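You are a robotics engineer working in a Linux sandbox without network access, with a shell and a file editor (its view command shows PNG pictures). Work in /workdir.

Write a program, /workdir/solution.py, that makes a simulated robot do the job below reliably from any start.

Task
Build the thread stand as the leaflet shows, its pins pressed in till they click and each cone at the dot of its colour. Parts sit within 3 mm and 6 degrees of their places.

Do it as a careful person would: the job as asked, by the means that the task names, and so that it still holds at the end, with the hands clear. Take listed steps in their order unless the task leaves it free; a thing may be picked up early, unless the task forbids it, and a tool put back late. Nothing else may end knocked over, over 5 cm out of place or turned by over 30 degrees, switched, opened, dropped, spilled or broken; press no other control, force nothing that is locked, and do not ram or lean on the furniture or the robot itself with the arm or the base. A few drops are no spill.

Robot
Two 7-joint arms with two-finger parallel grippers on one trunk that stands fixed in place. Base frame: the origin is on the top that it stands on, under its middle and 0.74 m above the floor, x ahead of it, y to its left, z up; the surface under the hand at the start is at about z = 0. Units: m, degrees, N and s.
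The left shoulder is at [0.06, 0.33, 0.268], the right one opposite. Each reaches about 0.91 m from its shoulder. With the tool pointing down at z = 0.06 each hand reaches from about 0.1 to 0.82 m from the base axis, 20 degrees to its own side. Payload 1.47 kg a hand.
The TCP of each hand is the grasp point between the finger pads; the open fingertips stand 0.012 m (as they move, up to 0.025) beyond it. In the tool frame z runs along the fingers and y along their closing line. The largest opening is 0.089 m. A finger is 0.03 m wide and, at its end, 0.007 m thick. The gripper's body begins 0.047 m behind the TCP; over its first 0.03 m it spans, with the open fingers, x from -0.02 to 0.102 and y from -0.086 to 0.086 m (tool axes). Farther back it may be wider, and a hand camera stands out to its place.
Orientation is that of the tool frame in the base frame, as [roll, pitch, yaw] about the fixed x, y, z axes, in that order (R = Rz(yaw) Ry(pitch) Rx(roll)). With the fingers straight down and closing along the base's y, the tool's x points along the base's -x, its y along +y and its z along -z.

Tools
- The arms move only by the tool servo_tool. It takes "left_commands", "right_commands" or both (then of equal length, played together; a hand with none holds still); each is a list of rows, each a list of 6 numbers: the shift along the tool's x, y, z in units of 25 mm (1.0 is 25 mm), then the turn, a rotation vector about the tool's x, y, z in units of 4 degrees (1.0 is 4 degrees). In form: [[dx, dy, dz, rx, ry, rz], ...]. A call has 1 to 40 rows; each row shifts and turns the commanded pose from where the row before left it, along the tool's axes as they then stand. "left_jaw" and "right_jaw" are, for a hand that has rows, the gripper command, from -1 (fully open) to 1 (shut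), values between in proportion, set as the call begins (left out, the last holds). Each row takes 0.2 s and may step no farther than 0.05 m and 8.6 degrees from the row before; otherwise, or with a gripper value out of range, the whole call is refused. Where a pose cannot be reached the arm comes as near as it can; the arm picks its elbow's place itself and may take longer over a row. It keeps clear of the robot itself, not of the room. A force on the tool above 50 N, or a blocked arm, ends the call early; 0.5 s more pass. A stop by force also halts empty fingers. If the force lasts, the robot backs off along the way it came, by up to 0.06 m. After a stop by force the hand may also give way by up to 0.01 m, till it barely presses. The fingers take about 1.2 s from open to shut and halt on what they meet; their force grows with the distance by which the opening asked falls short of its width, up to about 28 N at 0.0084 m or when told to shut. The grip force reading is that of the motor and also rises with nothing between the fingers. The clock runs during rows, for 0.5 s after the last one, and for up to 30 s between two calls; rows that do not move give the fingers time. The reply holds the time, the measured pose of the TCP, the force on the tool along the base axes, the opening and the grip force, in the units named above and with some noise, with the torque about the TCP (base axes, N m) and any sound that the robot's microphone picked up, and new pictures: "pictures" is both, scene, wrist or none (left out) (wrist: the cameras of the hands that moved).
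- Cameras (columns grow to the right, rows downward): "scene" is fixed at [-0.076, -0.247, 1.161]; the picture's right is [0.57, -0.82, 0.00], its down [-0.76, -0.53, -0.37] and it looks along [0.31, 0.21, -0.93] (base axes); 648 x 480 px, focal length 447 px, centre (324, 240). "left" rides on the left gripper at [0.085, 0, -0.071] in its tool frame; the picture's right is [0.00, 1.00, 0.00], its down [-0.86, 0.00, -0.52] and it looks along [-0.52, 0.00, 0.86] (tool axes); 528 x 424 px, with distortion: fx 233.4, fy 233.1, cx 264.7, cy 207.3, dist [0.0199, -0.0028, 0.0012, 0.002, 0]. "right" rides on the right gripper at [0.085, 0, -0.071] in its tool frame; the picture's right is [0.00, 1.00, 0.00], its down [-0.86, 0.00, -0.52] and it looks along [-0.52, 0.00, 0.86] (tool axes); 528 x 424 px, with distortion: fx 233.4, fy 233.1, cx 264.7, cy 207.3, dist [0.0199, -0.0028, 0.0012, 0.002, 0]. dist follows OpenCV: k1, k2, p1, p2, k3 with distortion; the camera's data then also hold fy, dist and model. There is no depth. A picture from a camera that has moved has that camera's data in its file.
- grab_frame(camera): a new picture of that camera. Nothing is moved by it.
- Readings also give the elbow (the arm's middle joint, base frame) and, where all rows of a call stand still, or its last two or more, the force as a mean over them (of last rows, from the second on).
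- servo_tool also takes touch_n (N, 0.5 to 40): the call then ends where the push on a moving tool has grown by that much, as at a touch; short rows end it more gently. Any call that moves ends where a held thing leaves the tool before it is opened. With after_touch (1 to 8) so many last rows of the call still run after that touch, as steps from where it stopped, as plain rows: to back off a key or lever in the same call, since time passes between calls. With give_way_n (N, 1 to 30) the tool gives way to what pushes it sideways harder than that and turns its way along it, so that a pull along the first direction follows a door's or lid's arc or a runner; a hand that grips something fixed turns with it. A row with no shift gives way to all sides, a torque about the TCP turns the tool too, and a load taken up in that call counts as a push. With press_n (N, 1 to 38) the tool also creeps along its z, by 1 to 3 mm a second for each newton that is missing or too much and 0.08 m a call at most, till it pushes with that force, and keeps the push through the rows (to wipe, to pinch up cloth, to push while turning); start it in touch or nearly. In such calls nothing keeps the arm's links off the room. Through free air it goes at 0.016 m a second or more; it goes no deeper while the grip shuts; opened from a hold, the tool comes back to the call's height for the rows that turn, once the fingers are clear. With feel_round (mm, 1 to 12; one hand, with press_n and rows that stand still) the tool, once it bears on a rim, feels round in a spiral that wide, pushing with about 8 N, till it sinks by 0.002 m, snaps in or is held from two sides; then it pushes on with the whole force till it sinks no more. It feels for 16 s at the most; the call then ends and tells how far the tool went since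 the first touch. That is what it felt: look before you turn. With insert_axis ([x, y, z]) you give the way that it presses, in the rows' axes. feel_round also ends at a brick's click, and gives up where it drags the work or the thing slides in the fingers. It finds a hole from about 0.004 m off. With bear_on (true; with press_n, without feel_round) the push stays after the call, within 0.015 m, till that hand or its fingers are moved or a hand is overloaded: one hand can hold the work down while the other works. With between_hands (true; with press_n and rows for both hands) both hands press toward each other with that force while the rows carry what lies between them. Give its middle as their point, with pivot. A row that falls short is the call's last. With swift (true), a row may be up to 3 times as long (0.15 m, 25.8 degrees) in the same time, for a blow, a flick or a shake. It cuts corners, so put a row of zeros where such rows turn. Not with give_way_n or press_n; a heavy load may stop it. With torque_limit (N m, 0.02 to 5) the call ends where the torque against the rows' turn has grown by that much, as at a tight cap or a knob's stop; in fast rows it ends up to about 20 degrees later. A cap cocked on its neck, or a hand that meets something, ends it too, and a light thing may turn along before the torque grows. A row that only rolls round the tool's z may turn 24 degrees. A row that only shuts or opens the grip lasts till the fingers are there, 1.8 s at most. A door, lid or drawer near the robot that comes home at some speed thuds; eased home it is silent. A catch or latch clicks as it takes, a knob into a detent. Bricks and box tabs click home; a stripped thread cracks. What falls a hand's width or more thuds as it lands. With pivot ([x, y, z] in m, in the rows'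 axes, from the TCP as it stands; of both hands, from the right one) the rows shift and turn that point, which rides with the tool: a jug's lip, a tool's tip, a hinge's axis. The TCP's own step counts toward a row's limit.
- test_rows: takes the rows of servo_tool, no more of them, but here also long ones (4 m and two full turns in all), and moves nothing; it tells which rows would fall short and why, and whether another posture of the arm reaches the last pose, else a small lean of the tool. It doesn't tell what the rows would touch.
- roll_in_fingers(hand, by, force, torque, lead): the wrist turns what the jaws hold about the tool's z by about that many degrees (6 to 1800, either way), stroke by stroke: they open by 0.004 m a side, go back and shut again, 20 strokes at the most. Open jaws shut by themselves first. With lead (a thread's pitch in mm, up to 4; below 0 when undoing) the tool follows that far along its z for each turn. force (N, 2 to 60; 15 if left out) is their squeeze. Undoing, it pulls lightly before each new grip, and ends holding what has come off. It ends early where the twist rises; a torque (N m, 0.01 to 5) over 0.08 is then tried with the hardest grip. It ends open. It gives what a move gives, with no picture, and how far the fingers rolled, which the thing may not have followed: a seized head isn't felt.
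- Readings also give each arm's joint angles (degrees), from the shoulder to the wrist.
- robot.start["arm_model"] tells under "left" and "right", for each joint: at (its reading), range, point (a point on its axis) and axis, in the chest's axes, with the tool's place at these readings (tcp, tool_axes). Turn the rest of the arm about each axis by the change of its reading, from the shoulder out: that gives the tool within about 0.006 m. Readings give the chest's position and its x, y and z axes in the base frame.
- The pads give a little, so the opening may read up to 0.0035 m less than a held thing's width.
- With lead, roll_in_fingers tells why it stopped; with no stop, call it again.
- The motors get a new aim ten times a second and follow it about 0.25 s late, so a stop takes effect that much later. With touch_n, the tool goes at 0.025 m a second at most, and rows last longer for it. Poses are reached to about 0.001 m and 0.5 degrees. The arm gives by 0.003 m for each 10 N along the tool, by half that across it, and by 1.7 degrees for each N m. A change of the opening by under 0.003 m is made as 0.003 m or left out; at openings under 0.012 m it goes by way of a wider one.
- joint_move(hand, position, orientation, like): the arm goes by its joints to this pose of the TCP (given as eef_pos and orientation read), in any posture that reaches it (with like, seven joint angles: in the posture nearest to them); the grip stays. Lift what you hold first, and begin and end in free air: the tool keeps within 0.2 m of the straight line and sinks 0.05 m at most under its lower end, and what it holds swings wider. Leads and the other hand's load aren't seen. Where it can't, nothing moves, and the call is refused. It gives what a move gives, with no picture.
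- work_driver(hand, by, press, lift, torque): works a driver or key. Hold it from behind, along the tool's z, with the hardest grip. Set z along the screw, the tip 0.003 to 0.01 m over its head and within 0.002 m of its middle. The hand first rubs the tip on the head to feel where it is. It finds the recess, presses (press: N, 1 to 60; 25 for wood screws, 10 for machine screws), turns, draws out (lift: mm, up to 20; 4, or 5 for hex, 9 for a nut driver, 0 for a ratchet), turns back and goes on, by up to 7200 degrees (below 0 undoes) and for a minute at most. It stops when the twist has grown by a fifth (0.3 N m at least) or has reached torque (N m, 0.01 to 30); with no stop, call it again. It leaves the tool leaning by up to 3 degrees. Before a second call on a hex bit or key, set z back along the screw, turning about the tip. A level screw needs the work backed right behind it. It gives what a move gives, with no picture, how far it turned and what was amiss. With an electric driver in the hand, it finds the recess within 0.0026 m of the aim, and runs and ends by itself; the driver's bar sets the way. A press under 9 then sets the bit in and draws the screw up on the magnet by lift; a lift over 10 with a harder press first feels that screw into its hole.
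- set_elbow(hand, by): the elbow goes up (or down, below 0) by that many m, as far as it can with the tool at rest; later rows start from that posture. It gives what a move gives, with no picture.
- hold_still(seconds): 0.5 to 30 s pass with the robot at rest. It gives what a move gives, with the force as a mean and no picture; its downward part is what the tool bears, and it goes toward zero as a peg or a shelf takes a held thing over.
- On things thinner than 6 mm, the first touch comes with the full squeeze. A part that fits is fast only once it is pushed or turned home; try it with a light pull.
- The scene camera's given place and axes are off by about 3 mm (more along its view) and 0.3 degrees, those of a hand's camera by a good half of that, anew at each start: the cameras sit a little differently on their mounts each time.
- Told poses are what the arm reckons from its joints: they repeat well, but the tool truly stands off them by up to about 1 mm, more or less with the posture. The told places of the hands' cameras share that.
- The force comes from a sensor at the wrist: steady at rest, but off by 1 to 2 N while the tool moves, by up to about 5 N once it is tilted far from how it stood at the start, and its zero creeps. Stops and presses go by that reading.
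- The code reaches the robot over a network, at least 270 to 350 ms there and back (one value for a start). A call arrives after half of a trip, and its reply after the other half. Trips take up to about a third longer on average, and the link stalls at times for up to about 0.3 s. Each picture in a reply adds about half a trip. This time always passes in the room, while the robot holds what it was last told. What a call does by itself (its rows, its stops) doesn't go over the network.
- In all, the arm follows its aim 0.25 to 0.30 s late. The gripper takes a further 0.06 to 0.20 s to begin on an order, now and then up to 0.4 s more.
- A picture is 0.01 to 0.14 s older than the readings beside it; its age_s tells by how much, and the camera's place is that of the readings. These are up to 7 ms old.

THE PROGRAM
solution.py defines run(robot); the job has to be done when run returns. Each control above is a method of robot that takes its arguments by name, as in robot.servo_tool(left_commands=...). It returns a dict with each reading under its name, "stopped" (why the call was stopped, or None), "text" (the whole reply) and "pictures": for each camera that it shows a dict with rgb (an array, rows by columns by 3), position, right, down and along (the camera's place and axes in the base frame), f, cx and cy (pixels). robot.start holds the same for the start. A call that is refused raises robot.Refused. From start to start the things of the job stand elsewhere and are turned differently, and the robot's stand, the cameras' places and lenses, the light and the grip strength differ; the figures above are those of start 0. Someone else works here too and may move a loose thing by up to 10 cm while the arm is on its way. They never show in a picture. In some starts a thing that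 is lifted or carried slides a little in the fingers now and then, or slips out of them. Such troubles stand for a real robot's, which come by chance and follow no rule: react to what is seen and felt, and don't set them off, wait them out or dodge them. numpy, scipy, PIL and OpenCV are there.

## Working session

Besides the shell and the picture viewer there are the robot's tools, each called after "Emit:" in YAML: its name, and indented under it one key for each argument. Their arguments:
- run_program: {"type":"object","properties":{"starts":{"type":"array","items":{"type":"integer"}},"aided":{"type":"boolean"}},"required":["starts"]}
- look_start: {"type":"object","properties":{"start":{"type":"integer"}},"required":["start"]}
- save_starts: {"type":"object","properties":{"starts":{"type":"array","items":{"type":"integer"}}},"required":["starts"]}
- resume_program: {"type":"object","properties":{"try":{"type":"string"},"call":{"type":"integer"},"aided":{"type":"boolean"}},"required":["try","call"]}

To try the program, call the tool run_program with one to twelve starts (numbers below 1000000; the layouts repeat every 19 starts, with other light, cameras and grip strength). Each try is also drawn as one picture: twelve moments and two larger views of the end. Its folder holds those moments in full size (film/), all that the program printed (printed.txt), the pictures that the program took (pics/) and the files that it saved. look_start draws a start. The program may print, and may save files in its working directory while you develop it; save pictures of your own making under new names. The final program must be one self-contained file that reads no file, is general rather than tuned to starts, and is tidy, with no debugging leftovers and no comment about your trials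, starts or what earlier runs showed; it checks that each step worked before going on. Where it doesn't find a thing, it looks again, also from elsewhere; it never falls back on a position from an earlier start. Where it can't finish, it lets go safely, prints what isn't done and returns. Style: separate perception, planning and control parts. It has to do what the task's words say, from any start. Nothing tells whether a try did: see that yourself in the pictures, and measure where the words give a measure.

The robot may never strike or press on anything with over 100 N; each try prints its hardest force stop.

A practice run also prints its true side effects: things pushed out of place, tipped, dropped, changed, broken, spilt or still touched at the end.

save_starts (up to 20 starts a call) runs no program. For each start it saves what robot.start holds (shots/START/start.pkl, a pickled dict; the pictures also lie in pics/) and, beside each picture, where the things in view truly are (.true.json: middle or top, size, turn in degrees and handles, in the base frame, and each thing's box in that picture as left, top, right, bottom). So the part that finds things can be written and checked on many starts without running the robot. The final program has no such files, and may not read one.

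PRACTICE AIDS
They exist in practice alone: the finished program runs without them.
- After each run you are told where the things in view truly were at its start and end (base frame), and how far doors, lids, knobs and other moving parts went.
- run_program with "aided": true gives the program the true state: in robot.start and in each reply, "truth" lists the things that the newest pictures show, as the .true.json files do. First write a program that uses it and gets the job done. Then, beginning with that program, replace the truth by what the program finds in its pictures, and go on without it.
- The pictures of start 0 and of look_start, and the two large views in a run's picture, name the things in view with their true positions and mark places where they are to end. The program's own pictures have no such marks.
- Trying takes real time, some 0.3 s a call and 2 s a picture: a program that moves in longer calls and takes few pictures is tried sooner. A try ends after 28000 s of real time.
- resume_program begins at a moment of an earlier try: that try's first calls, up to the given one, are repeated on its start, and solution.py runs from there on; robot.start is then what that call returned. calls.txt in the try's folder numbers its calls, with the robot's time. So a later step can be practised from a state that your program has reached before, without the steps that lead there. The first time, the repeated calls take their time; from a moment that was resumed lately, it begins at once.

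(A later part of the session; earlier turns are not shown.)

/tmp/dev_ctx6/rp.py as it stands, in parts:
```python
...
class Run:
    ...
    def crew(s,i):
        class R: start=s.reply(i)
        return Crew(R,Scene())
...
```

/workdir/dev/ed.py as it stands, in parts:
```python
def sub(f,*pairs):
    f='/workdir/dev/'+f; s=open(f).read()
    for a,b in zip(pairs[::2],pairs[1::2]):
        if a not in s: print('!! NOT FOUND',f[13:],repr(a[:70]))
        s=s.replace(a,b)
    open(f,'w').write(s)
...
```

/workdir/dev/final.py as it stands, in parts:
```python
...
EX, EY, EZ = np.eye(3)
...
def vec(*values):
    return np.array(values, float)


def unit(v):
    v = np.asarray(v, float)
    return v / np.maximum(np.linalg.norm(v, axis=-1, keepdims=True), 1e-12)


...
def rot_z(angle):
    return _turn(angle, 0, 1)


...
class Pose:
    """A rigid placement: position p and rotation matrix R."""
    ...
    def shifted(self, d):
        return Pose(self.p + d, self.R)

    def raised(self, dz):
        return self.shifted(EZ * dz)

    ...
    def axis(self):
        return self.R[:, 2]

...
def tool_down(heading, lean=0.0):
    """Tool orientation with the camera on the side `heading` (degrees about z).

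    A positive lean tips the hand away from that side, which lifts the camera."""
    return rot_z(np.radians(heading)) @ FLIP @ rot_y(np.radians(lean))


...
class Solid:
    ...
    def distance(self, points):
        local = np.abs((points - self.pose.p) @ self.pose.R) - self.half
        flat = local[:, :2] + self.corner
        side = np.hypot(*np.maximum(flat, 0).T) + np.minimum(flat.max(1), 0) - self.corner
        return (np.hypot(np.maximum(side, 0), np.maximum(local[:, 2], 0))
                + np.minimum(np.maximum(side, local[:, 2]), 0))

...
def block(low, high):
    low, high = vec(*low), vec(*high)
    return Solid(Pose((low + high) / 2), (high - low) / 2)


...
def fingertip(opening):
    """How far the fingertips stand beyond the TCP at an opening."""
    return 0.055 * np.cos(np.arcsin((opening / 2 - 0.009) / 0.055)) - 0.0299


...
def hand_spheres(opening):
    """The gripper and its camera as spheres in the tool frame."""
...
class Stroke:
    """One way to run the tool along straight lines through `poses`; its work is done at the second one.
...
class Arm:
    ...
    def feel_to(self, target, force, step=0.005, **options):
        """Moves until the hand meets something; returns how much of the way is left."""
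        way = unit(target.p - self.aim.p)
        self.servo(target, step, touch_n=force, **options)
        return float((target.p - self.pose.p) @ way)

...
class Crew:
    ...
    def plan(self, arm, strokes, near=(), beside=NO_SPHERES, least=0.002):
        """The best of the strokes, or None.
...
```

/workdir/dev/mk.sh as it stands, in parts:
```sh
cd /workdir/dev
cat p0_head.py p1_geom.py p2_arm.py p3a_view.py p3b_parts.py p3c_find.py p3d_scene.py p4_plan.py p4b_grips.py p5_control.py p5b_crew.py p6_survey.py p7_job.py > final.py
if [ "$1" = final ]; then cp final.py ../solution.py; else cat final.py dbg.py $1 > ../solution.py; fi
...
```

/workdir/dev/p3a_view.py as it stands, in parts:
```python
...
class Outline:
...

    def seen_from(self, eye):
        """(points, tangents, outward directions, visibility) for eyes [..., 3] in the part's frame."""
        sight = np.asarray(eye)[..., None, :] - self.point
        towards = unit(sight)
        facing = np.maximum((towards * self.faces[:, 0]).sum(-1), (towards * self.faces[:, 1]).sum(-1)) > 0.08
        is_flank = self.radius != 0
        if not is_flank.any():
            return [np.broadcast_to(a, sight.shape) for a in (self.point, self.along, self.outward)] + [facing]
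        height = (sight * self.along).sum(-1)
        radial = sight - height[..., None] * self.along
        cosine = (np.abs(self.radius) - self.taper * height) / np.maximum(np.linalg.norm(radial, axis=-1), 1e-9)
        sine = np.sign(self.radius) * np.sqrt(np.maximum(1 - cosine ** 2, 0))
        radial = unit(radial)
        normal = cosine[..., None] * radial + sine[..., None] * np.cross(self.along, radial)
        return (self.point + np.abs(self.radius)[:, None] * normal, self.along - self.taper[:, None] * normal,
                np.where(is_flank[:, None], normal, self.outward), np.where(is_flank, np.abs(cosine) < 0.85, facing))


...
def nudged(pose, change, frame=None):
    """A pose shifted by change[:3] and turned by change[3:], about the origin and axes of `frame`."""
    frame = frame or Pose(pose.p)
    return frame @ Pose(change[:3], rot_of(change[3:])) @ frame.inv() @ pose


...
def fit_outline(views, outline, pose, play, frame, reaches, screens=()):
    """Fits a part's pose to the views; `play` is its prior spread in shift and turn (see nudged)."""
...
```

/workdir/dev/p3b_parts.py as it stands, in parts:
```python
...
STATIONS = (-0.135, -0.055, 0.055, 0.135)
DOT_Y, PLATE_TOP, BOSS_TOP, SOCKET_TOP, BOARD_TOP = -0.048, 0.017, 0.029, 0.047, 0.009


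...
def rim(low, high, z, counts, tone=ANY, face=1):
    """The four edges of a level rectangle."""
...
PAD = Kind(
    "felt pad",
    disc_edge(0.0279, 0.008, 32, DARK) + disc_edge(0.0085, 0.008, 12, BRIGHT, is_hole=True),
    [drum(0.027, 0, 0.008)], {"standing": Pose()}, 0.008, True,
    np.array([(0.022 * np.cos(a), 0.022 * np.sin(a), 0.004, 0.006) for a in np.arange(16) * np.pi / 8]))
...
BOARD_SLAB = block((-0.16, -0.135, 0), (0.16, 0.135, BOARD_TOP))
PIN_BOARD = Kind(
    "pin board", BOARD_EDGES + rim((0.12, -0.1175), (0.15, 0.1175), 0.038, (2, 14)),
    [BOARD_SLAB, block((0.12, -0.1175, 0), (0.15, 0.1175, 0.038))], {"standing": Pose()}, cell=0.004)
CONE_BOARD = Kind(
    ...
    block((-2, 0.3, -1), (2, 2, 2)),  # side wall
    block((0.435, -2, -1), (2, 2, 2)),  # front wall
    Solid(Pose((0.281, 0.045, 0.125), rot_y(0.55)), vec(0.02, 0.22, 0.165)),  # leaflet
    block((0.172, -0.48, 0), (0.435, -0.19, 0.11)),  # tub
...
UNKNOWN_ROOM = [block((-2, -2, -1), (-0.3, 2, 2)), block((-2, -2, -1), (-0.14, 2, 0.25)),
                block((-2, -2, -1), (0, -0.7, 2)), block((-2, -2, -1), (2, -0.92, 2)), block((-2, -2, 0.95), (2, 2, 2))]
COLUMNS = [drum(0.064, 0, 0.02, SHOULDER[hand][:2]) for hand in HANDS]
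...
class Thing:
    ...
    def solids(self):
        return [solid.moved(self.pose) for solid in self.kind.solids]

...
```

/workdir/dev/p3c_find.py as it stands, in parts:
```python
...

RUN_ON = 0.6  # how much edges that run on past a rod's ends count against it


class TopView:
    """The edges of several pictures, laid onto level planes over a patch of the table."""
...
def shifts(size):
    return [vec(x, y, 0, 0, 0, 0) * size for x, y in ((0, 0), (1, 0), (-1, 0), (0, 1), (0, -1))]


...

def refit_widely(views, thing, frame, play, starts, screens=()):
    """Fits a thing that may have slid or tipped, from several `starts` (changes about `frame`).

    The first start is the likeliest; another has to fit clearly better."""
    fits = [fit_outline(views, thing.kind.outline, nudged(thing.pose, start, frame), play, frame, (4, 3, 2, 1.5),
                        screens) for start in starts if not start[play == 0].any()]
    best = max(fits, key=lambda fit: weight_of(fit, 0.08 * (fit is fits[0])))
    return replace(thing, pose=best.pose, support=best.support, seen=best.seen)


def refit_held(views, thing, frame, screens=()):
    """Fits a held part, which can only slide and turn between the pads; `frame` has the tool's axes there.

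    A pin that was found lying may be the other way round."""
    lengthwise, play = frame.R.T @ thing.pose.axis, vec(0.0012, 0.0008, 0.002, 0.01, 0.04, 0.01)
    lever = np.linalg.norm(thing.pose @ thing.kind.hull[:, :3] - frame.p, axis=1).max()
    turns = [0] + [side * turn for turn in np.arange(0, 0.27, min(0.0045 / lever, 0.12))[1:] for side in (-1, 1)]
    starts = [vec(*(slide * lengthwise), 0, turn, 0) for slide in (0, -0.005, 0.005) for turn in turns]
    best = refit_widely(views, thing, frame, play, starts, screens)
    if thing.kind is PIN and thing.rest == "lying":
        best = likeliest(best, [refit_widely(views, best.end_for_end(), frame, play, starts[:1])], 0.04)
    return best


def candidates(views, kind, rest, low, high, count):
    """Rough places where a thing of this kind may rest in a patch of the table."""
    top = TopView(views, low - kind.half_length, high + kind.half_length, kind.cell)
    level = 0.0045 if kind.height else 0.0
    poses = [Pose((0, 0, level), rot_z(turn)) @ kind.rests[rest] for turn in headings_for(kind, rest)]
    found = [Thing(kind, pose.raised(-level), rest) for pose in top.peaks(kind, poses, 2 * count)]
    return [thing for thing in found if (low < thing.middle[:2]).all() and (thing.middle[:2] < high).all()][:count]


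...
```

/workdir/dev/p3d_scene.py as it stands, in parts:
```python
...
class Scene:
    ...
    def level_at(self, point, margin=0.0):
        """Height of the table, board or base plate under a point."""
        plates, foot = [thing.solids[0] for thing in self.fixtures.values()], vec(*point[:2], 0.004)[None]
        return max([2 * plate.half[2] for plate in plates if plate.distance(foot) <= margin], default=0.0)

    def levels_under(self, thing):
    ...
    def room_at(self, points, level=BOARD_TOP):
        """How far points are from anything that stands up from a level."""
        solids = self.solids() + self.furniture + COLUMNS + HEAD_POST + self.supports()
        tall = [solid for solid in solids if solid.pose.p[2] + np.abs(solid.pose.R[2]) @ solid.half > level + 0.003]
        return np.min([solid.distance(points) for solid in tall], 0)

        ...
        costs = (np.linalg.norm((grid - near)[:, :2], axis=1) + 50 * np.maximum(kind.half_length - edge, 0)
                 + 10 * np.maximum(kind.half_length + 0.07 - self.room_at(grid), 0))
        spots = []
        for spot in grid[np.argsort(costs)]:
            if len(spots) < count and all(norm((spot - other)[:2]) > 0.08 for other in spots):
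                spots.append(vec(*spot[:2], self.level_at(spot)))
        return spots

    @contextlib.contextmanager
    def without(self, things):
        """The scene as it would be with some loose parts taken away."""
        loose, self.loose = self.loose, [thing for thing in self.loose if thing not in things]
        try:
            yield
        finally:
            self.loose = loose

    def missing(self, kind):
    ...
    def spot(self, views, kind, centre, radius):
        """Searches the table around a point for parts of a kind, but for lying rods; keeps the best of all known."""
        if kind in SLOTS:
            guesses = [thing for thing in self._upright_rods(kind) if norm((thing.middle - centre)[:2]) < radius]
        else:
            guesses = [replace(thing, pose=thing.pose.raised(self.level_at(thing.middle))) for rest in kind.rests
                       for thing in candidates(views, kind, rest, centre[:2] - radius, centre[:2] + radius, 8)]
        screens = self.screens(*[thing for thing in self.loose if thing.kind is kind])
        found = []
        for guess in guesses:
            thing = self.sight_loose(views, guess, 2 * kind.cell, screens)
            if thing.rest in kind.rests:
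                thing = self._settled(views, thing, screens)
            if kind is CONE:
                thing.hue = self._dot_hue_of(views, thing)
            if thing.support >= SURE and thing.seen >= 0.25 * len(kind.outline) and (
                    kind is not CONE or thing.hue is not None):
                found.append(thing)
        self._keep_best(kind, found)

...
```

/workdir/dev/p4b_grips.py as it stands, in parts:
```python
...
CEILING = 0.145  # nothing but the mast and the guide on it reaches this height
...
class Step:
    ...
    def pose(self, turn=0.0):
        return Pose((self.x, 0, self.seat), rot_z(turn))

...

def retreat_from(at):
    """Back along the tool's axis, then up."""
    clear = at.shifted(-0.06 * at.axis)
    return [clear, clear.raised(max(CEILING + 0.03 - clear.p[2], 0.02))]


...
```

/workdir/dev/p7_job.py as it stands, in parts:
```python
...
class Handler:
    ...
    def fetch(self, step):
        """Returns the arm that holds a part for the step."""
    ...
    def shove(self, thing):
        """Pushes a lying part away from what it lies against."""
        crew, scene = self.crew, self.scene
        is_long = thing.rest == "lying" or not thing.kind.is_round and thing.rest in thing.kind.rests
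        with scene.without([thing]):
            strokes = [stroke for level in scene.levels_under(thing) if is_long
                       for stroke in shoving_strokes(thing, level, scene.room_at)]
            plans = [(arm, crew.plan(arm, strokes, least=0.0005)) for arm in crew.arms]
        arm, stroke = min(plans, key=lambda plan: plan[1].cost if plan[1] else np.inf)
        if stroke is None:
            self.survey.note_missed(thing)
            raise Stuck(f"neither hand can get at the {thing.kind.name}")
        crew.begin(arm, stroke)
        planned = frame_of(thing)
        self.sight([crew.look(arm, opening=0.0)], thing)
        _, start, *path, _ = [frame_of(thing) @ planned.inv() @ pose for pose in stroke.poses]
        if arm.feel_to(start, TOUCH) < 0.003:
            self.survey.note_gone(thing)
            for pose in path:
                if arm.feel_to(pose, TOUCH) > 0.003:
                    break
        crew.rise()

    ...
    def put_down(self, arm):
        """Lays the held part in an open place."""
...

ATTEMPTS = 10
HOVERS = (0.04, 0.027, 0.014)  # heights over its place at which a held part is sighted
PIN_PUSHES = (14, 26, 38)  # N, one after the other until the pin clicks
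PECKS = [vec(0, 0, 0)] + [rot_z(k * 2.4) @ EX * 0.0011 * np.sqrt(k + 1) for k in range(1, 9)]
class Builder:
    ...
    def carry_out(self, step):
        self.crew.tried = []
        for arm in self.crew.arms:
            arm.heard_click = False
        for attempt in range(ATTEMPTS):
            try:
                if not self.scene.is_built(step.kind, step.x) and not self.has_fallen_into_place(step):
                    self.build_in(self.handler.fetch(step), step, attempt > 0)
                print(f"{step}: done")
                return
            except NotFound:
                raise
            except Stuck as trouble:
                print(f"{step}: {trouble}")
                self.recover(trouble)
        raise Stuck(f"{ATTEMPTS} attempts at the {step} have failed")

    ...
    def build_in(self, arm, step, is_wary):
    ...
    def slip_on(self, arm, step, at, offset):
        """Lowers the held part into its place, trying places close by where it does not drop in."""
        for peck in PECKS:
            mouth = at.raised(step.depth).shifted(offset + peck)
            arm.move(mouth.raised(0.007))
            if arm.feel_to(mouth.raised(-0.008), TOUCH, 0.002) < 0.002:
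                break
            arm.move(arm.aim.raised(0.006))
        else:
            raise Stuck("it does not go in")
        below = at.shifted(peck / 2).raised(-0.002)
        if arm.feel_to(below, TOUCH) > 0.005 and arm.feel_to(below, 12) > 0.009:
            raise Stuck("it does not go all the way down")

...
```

```bash
cd /workdir/dev; python3 - <<'E'
from ed import *
sub('p3a_view.py','''    def seen_from(self, eye):''','''    def squeezed(self, axis, share):
        """The outline of a soft part that is pressed to a share of its width along an axis."""
        scale = np.eye(3) - (1 - share) * np.outer(axis, axis)
        return replace(self, point=self.point @ scale, along=unit(self.along @ scale))

    def seen_from(self, eye):''')
sub('p3b_parts.py','''DOT_Y, PLATE_TOP, BOSS_TOP, SOCKET_TOP, BOARD_TOP = -0.048, 0.017, 0.029, 0.047, 0.009
''','''DOT_Y, PLATE_TOP, BOSS_TOP, SOCKET_TOP, BOARD_TOP, RACK_TOP = -0.048, 0.017, 0.029, 0.047, 0.009, 0.038
''',
'''rim((0.12, -0.1175), (0.15, 0.1175), 0.038, (2, 14)),
    [BOARD_SLAB, block((0.12, -0.1175, 0), (0.15, 0.1175, 0.038))]''','''rim((0.12, -0.1175), (0.15, 0.1175), RACK_TOP, (2, 14)),
    [BOARD_SLAB, block((0.12, -0.1175, 0), (0.15, 0.1175, RACK_TOP))]''',
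'''    block((0.435, -2, -1), (2, 2, 2)),  # front wall
''','''    block((0.415, -2, -1), (2, 2, 2)),  # front wall
    block((0.2, -2, 0.8), (2, 2, 2)),  # shelf
''',
'block((-2, -2, 0.95), (2, 2, 2))]','block((-2, -2, 0.88), (2, 2, 2))]')
sub('p3c_find.py','''count against it
''','''count against it
SQUEEZED_FELT = 0.89  # the share of its width that a pad keeps between the fingers
''',
'def refit_widely(views, thing, frame, play, starts, screens=()):','def refit_widely(views, thing, frame, play, starts, screens=(), outline=None):',
'''    fits = [fit_outline(views, thing.kind.outline, nudged(thing.pose, start, frame), play, frame, (4, 3, 2, 1.5),
                        screens) for start''','''    fits = [fit_outline(views, outline or thing.kind.outline, nudged(thing.pose, start, frame), play, frame,
                        (4, 3, 2, 1.5), screens) for start''',
'''    best = refit_widely(views, thing, frame, play, starts, screens)
''','''    outline = PAD.outline.squeezed(thing.pose.R.T @ frame.R[:, 1], SQUEEZED_FELT) if thing.kind is PAD else None
    best = refit_widely(views, thing, frame, play, starts, screens, outline)
''',
'''def candidates(views, kind, rest, low, high, count):
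    """Rough places where a thing of this kind may rest in a patch of the table."""
    top = TopView(views, low - kind.half_length, high + kind.half_length, kind.cell)
    level = 0.0045 if kind.height else 0.0
''','''def candidates(views, kind, rest, low, high, count, level=0.0):
    """Rough places where a thing of this kind may rest on a level, over a patch of the table."""
    top = TopView(views, low - kind.half_length, high + kind.half_length, kind.cell)
    level += BOARD_TOP / 2 if kind.height else 0.0
''')
sub('p3d_scene.py','''        """Height of the table, board or base plate under a point."""
        plates, foot = [thing.solids[0] for thing in self.fixtures.values()], vec(*point[:2], 0.004)[None]
        return max([2 * plate.half[2] for plate in plates if plate.distance(foot) <= margin], default=0.0)
''','''        """Height of the table, board, pin rack or base plate under a point."""
        plates = [solid for kind, thing in self.fixtures.items() for solid in thing.solids[:1 + (kind is PIN_BOARD)]]
        foot = vec(*point[:2], 0.004)[None]
        return max([2 * plate.half[2] for plate in plates if plate.distance(foot) <= margin], default=0.0)
''',
'''for rest in kind.rests
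                       for thing in candidates(views, kind, rest, centre[:2] - radius, centre[:2] + radius, 8)]''',
'''for rest in kind.rests
                       for level in ((0, RACK_TOP) if kind is PAD else (0,))
                       for thing in candidates(views, kind, rest, centre[:2] - radius, centre[:2] + radius, 8, level)]''',
'''    @contextlib.contextmanager
''','''    def ways_out(self, pad, count=4):
        """The shifts, best first, that slide a pad along its level to a place with more room."""
        level, rated = self.level_at(pad.middle), []
        for side, length in itertools.product(np.radians(range(0, 360, 20)), (0.02, 0.04, 0.07)):
            way = length * rot_z(side) @ EX
            room = self.room_at(np.linspace(pad.middle, pad.middle + way, 5), level)
            levels = {self.level_at(pad.middle + way + shift[:3]) for shift in shifts(0.009)}
            if levels == {level} and room.min() > min(room[0], pad.kind.half_length) - 0.002:
                rated.append((0.1 * length - min(room[-1], 0.08), way))
        return [way for _, way in sorted(rated, key=lambda pair: pair[0])[:count]]

    @contextlib.contextmanager
''')
sub('p4b_grips.py','''def retreat_from(at):''','''def dragging_strokes(pad, ways):
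    """Strokes in which a corner of the shut fingers hooks a pad by its hole and draws it one of the ways."""
    strokes = []
    for (rank, way), heading, lean in itertools.product(enumerate(ways), range(0, 360, 30), (-30, 30, 45)):
        turn, corner = tool_down(heading, lean), vec(-0.015 * np.sign(lean), 0, fingertip(0))
        hook = Pose(pad.middle - 0.003 * EZ - turn @ corner, turn)
        strokes.append(Stroke([hook.raised(CEILING), hook, hook.shifted(way), hook.shifted(way + CEILING * EZ)],
                              hand_spheres(0), rank + (lean != 45)))
    return strokes


def retreat_from(at):''')
sub('p7_job.py','''        """Pushes a lying part away from what it lies against."""''','''        """Pushes a lying part, or drags a pad, away from what it lies against."""''',
'''            plans = [(arm, crew.plan(arm, strokes, least=0.0005))''','''            strokes += dragging_strokes(thing, scene.ways_out(thing)) if thing.kind is PAD else []
            plans = [(arm, crew.plan(arm, strokes, least=0.0005))''',
'''ATTEMPTS = 10
''','''ATTEMPTS = 10
ATTEMPTS_IN_ONE_GRIP = 4
''',
'''        self.crew.tried = []
        for arm in self.crew.arms:''','''        self.crew.tried, taken = [], []
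        for arm in self.crew.arms:''',
'''                    self.build_in(self.handler.fetch(step), step, attempt > 0)
''','''                    arm = self.handler.fetch(step)
                    taken.append(arm.held)
                    if taken.count(arm.held) == ATTEMPTS_IN_ONE_GRIP + 1:
                        self.handler.put_down(arm)
                        arm = self.handler.fetch(step)
                    self.build_in(arm, step, attempt > 0)
''',
'''        """Lowers the held part into its place, trying places close by where it does not drop in."""''',
'''        """Lowers the held part into its place, trying places close by where it does not drop in.

        A loose part that is well down its pin may stop short by as much as it has slid in the fingers."""''',
'arm.feel_to(below, 12) > 0.009:','arm.feel_to(below, 12) > (0.009 if step.is_tight else 0.025):')
E
sh mk.sh trace.py; grep -n "candidates(" p*.py | cut -c1-150; cat fake.py | head -60; cat all.sh
```

```text
p3c_find.py:165:def candidates(views, kind, rest, low, high, count, level=0.0):
p3c_find.py:203:        for guess in candidates([view], MAST, rest, centre[:2] - radius, centre[:2] + radius, 5):
p3d_scene.py:124:                 for view in views for thing in candidates([view], kind, "standing", low, high, 6)]
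p3d_scene.py:150:        guesses = [board] + candidates(views, kind, "standing", board.pose.p[:2] - 0.08, board.pose.p[:2] + 0.08, 4)
p3d_scene.py:254:                       for thing in candidates(views, kind, rest, centre[:2] - radius, centre[:2] + radius, 8, level)]
"""kinematic stand-in with oracle perception, to exercise planning offline"""
import sys,json,pickle,time,glob; sys.path.insert(0,'/workdir/dev')
import final
from final import *
np.set_printoptions(suppress=True,linewidth=170,precision=2)
class Fake:
    class Refused(Exception): pass
    def __init__(s,start):
        s.start=dict(start); s.q={h:joints_from(h,start[h+'_joint angles']) for h in HANDS}; s.w={h:0.0888 for h in HANDS}; s.f={h:0 for h in HANDS}
        s.aim={h:tool_pose(h,s.q[h]) for h in HANDS}; s.calls=0; s.moves=0; s.start.update(s.reply())
    def reply(s):
        r={'text':'','stopped':None,'pictures':{}}; s.calls+=1
        for h in HANDS:
            p=tool_pose(h,s.q[h]); r[h+'_eef_pos']=p.p; r[h+'_orientation']=Rotation.from_matrix(p.R).as_euler('xyz',degrees=True)
            r[h+'_joint angles']=joints_as_read(h,s.q[h]); r[h+'_opening']=s.w[h]; r[h+'_grip_force']=s.f[h]
        return r
    def joint_move(s,hand,position,like,orientation):
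        s.q[hand]=joints_from(hand,like); s.aim[hand]=tool_pose(hand,s.q[hand]); s.moves+=1; return s.reply()
    def servo_tool(s,**k):
        for h in HANDS:
            for row in k.get(h+'_commands',()):
                s.aim[h]=s.aim[h]@Pose(np.array(row[:3])*.025,rot_of(np.radians(np.array(row[3:])*4)))
                s.q[h]=np.clip(follow(h,s.q[h][None],s.aim[h])[0][0],JOINT_LOW,JOINT_HIGH)
            if h+'_jaw' in k: s.w[h]=(1-k[h+'_jaw'])/2*FULL_OPENING; s.f[h]=0
        return s.reply()
def _close(a,kind,w): a.robot.w[a.hand]=w; a.robot.f[a.hand]=20; a.readings.update(a.robot.reply()); return True
Arm.close=_close
def _press(b,arm,step,at): arm.move(at)
Builder.press_in=_press
class V:
    def __init__(s,p): s.pose=p
    def moved(s,m): return s
Crew.view=lambda c,a: V(a.pose)
final.refit=lambda v,t,*a,**k: replace(t,support=.9,seen=100)
final.refit_widely=lambda v,t,*a,**k: replace(t,support=.9,seen=100)
final.fit_outline=lambda v,o,p,*a,**k: Fit(p,100,.9)
Scene.check=lambda *a: []
Scene.spot=lambda *a: None
Scene.hints=lambda *a: []
Builder.gauge=lambda *a: None
KN={'felt pad':PAD,'cone holder':HOLDER,'overlocking cone':CONE,'thread guide':GUIDE}
HUE={'blue':220,'green':120,'red':0,'yellow':55}
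def world(n):
    T={}
    for c in('scene','left','right'):
        for x in json.load(open(f'/workdir/shots/{n}/pics/000_{c}.true.json'))['things']: T[(x['name'],tuple(x['centre']))]=x
    T=list(T.values()); b=Builder(Fake(pickle.load(open(f'/workdir/shots/{n}/start.pkl','rb')))); sc=b.scene
    g=lambda name:[x for x in T if x['name'].endswith(name)]
    x=g('stand base')[0]; sc.move_fixture(BASE,Pose(vec(*x['centre'][:2],0),rot_z(np.radians(x['yaw'])))@Pose((0,.006,0)))
    m=vec(*g('guide mast')[0]['centre'][:2],0)-vec(.125,.02,0)
    sc.move_fixture(CONE_BOARD,Pose(m)); sc.move_fixture(PIN_BOARD,Pose(m+vec(0,.67,0))); sc.furnish(); sc.dot_hues=list(HUE.values())
    for name,kind in KN.items():
        for x in g(name):
            rest='standing' if x['tilt']<30 else 'lying' if x['tilt']<130 else 'upside down'
            z=x['foot_top_z'][0] if rest!='lying' else sc.level_at(vec(*x['centre']))
            sc.loose.append(Thing(kind,Pose(vec(*x['centre'][:2],z),rot_z(np.radians(x['yaw'])))@kind.rests[rest],rest,.9,100,HUE.get(x['name'].split()[0])))
    if not sc.at_hand(CONE,220): sc.loose.append(Thing(CONE,Pose((.104,-.479,0)),'standing',.9,100,220))
    if not sc.at_hand(CONE,0): sc.loose.append(Thing(CONE,Pose((.16,-.25,0),rot_z(1.))@CONE.rests['lying'],'lying',.9,100,0))
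    for x in (-.12,-.032):
        for y in (-.055,.055):
(python3 fake.py 0 1 2 3 4 5 6 7 8 9 > /tmp/a.txt 2>&1 &  python3 fake.py 10 11 12 13 14 15 16 17 18 > /tmp/b.txt 2>&1; wait); cat /tmp/a.txt /tmp/b.txt | sed 's/has come to a posture that does not serve/BADPOSTURE/g; s/post_watcher/pw/g; s/neither hand can get at/NOHAND/g' | cut -c1-220
```

```bash
cd /workdir/dev; sed -n 60,90p fake.py; timeout 560 sh all.sh
```

```text
        for y in (-.055,.055):
            p=sc.fixtures[PIN_BOARD].pose@vec(x,y,.009)
            if len(sc.at_hand(PAD))<4 and all(norm(t.pose.p-p)>.05 for t in sc.loose): sc.loose.append(Thing(PAD,Pose(p),'standing',.9,100))
    return b
def build(b,steps=None,quiet=True):
    import io,contextlib
    out=io.StringIO(); t=time.process_time(); ok=True
    with contextlib.redirect_stdout(out):
        for st in steps or building_steps(b.scene.dot_hues):
            try: b.carry_out(st)
            except Stuck as e: print('GIVE UP',e); ok=False; break
    L=[l for l in out.getvalue().splitlines() if not l.endswith(': done')]
    return ok,L,time.process_time()-t
def spy(owner,name,show):
    f=getattr(owner,name)
    def g(*a,**k):
        r=f(*a,**k); m=show(r,*a)
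        if m: print(name,m)
        return r
    setattr(owner,name,g)
spy(Crew,'post_watcher',lambda r,c,a,*x: not r and f'NONE {a.held.kind.name}')
spy(Handler,'hand_over',lambda r,*a: str(r))
_rel=Arm.release
def _release(a): a.last=a.load; _rel(a)
Arm.release=_release
def _laid(r,h,a):
    t=a.last; k=t.kind; up=t.pose.R[2]
    def m(n):
        w=k.rests[n].R[2]
        return up[2]*w[2]+(norm(up[:2])*norm(w[:2]) if k.is_round else np.abs(up[:2])@np.abs(w[:2]))
    t.rest=max(k.rests,key=m)
0 True cpu 53 calls 455 jm 129 hand_over True
1 True cpu 36 calls 397 jm 78 
2 True cpu 43 calls 434 jm 108 hand_over True
3 True cpu 39 calls 419 jm 100 
4 True cpu 37 calls 398 jm 79 
5 True cpu 35 calls 404 jm 78 hand_over True
6 True cpu 38 calls 391 jm 72 
7 True cpu 45 calls 400 jm 81 
8 True cpu 38 calls 402 jm 83 
9 True cpu 52 calls 413 jm 87 hand_over True
10 True cpu 45 calls 439 jm 113 hand_over True
11 True cpu 43 calls 396 jm 70 hand_over True
12 True cpu 55 calls 421 jm 95 hand_over True
13 True cpu 42 calls 415 jm 96 
14 True cpu 65 calls 412 jm 86 hand_over True
15 True cpu 48 calls 415 jm 89 hand_over True
16 True cpu 36 calls 383 jm 64 
17 True cpu 58 calls 389 jm 70 
18 True cpu 42 calls 406 jm 87 
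```

```bash
cd /workdir; ls dev; wc -l dev/p*.py; ls runs | tail -30
```

```text
all.sh
cam.py
carry.py
chk.py
cs.py
dbg.py
ed.py
evc.py
evc2.py
evc3.py
evh.py
evheld.py
evp.py
evp2.py
evpad.py
evr.py
evr2.py
extract.py
fake.py
final.py
final015.py
final024.py
flip.py
flip2.py
grab.py
heldset.py
hull.py
kin0.py
l17.py
lay.py
mk.sh
mont.py
old3
p0_head.py
p1_geom.py
p2_arm.py
p3a_view.py
p3b_parts.py
p3c_find.py
p3d_scene.py
p4_plan.py
p4b_grips.py
p5_control.py
p5b_crew.py
p6_survey.py
p7_job.py
padcases.pkl
pics.py
py
rect.py
rp.py
sol017.py
sol018.py
sol019.py
sol020.py
sol021.py
sol022.py
sol023.py
stress.py
t1.py
t2.py
t3.py
tr.sh
trace.py
vt.py
why.py
x1.py
x2.py
x2all.py
x3.py
x3all.py
x4.py
x4all.py
xlib.py
xlib2.py
xlib3.py
xup.py
     5 dev/p0_head.py
   145 dev/p1_geom.py
   198 dev/p2_arm.py
   328 dev/p3a_view.py
   175 dev/p3b_parts.py
   281 dev/p3c_find.py
   331 dev/p3d_scene.py
   244 dev/p4_plan.py
   284 dev/p4b_grips.py
   151 dev/p5_control.py
   167 dev/p5b_crew.py
   163 dev/p6_survey.py
   428 dev/p7_job.py
    15 dev/pics.py
  2915 total
023_start136
023_start137
023_start138
023_start139
023_start140
023_start141
023_start142
023_start143
023_start144
023_start145
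023_start146
023_start147
024_start148
024_start149
024_start150
024_start151
024_start152
024_start153
024_start154
024_start155
024_start156
024_start157
024_start158
024_start159
025_start151
025_start154
025_start158
026_start0
026_start151
026_start9
```

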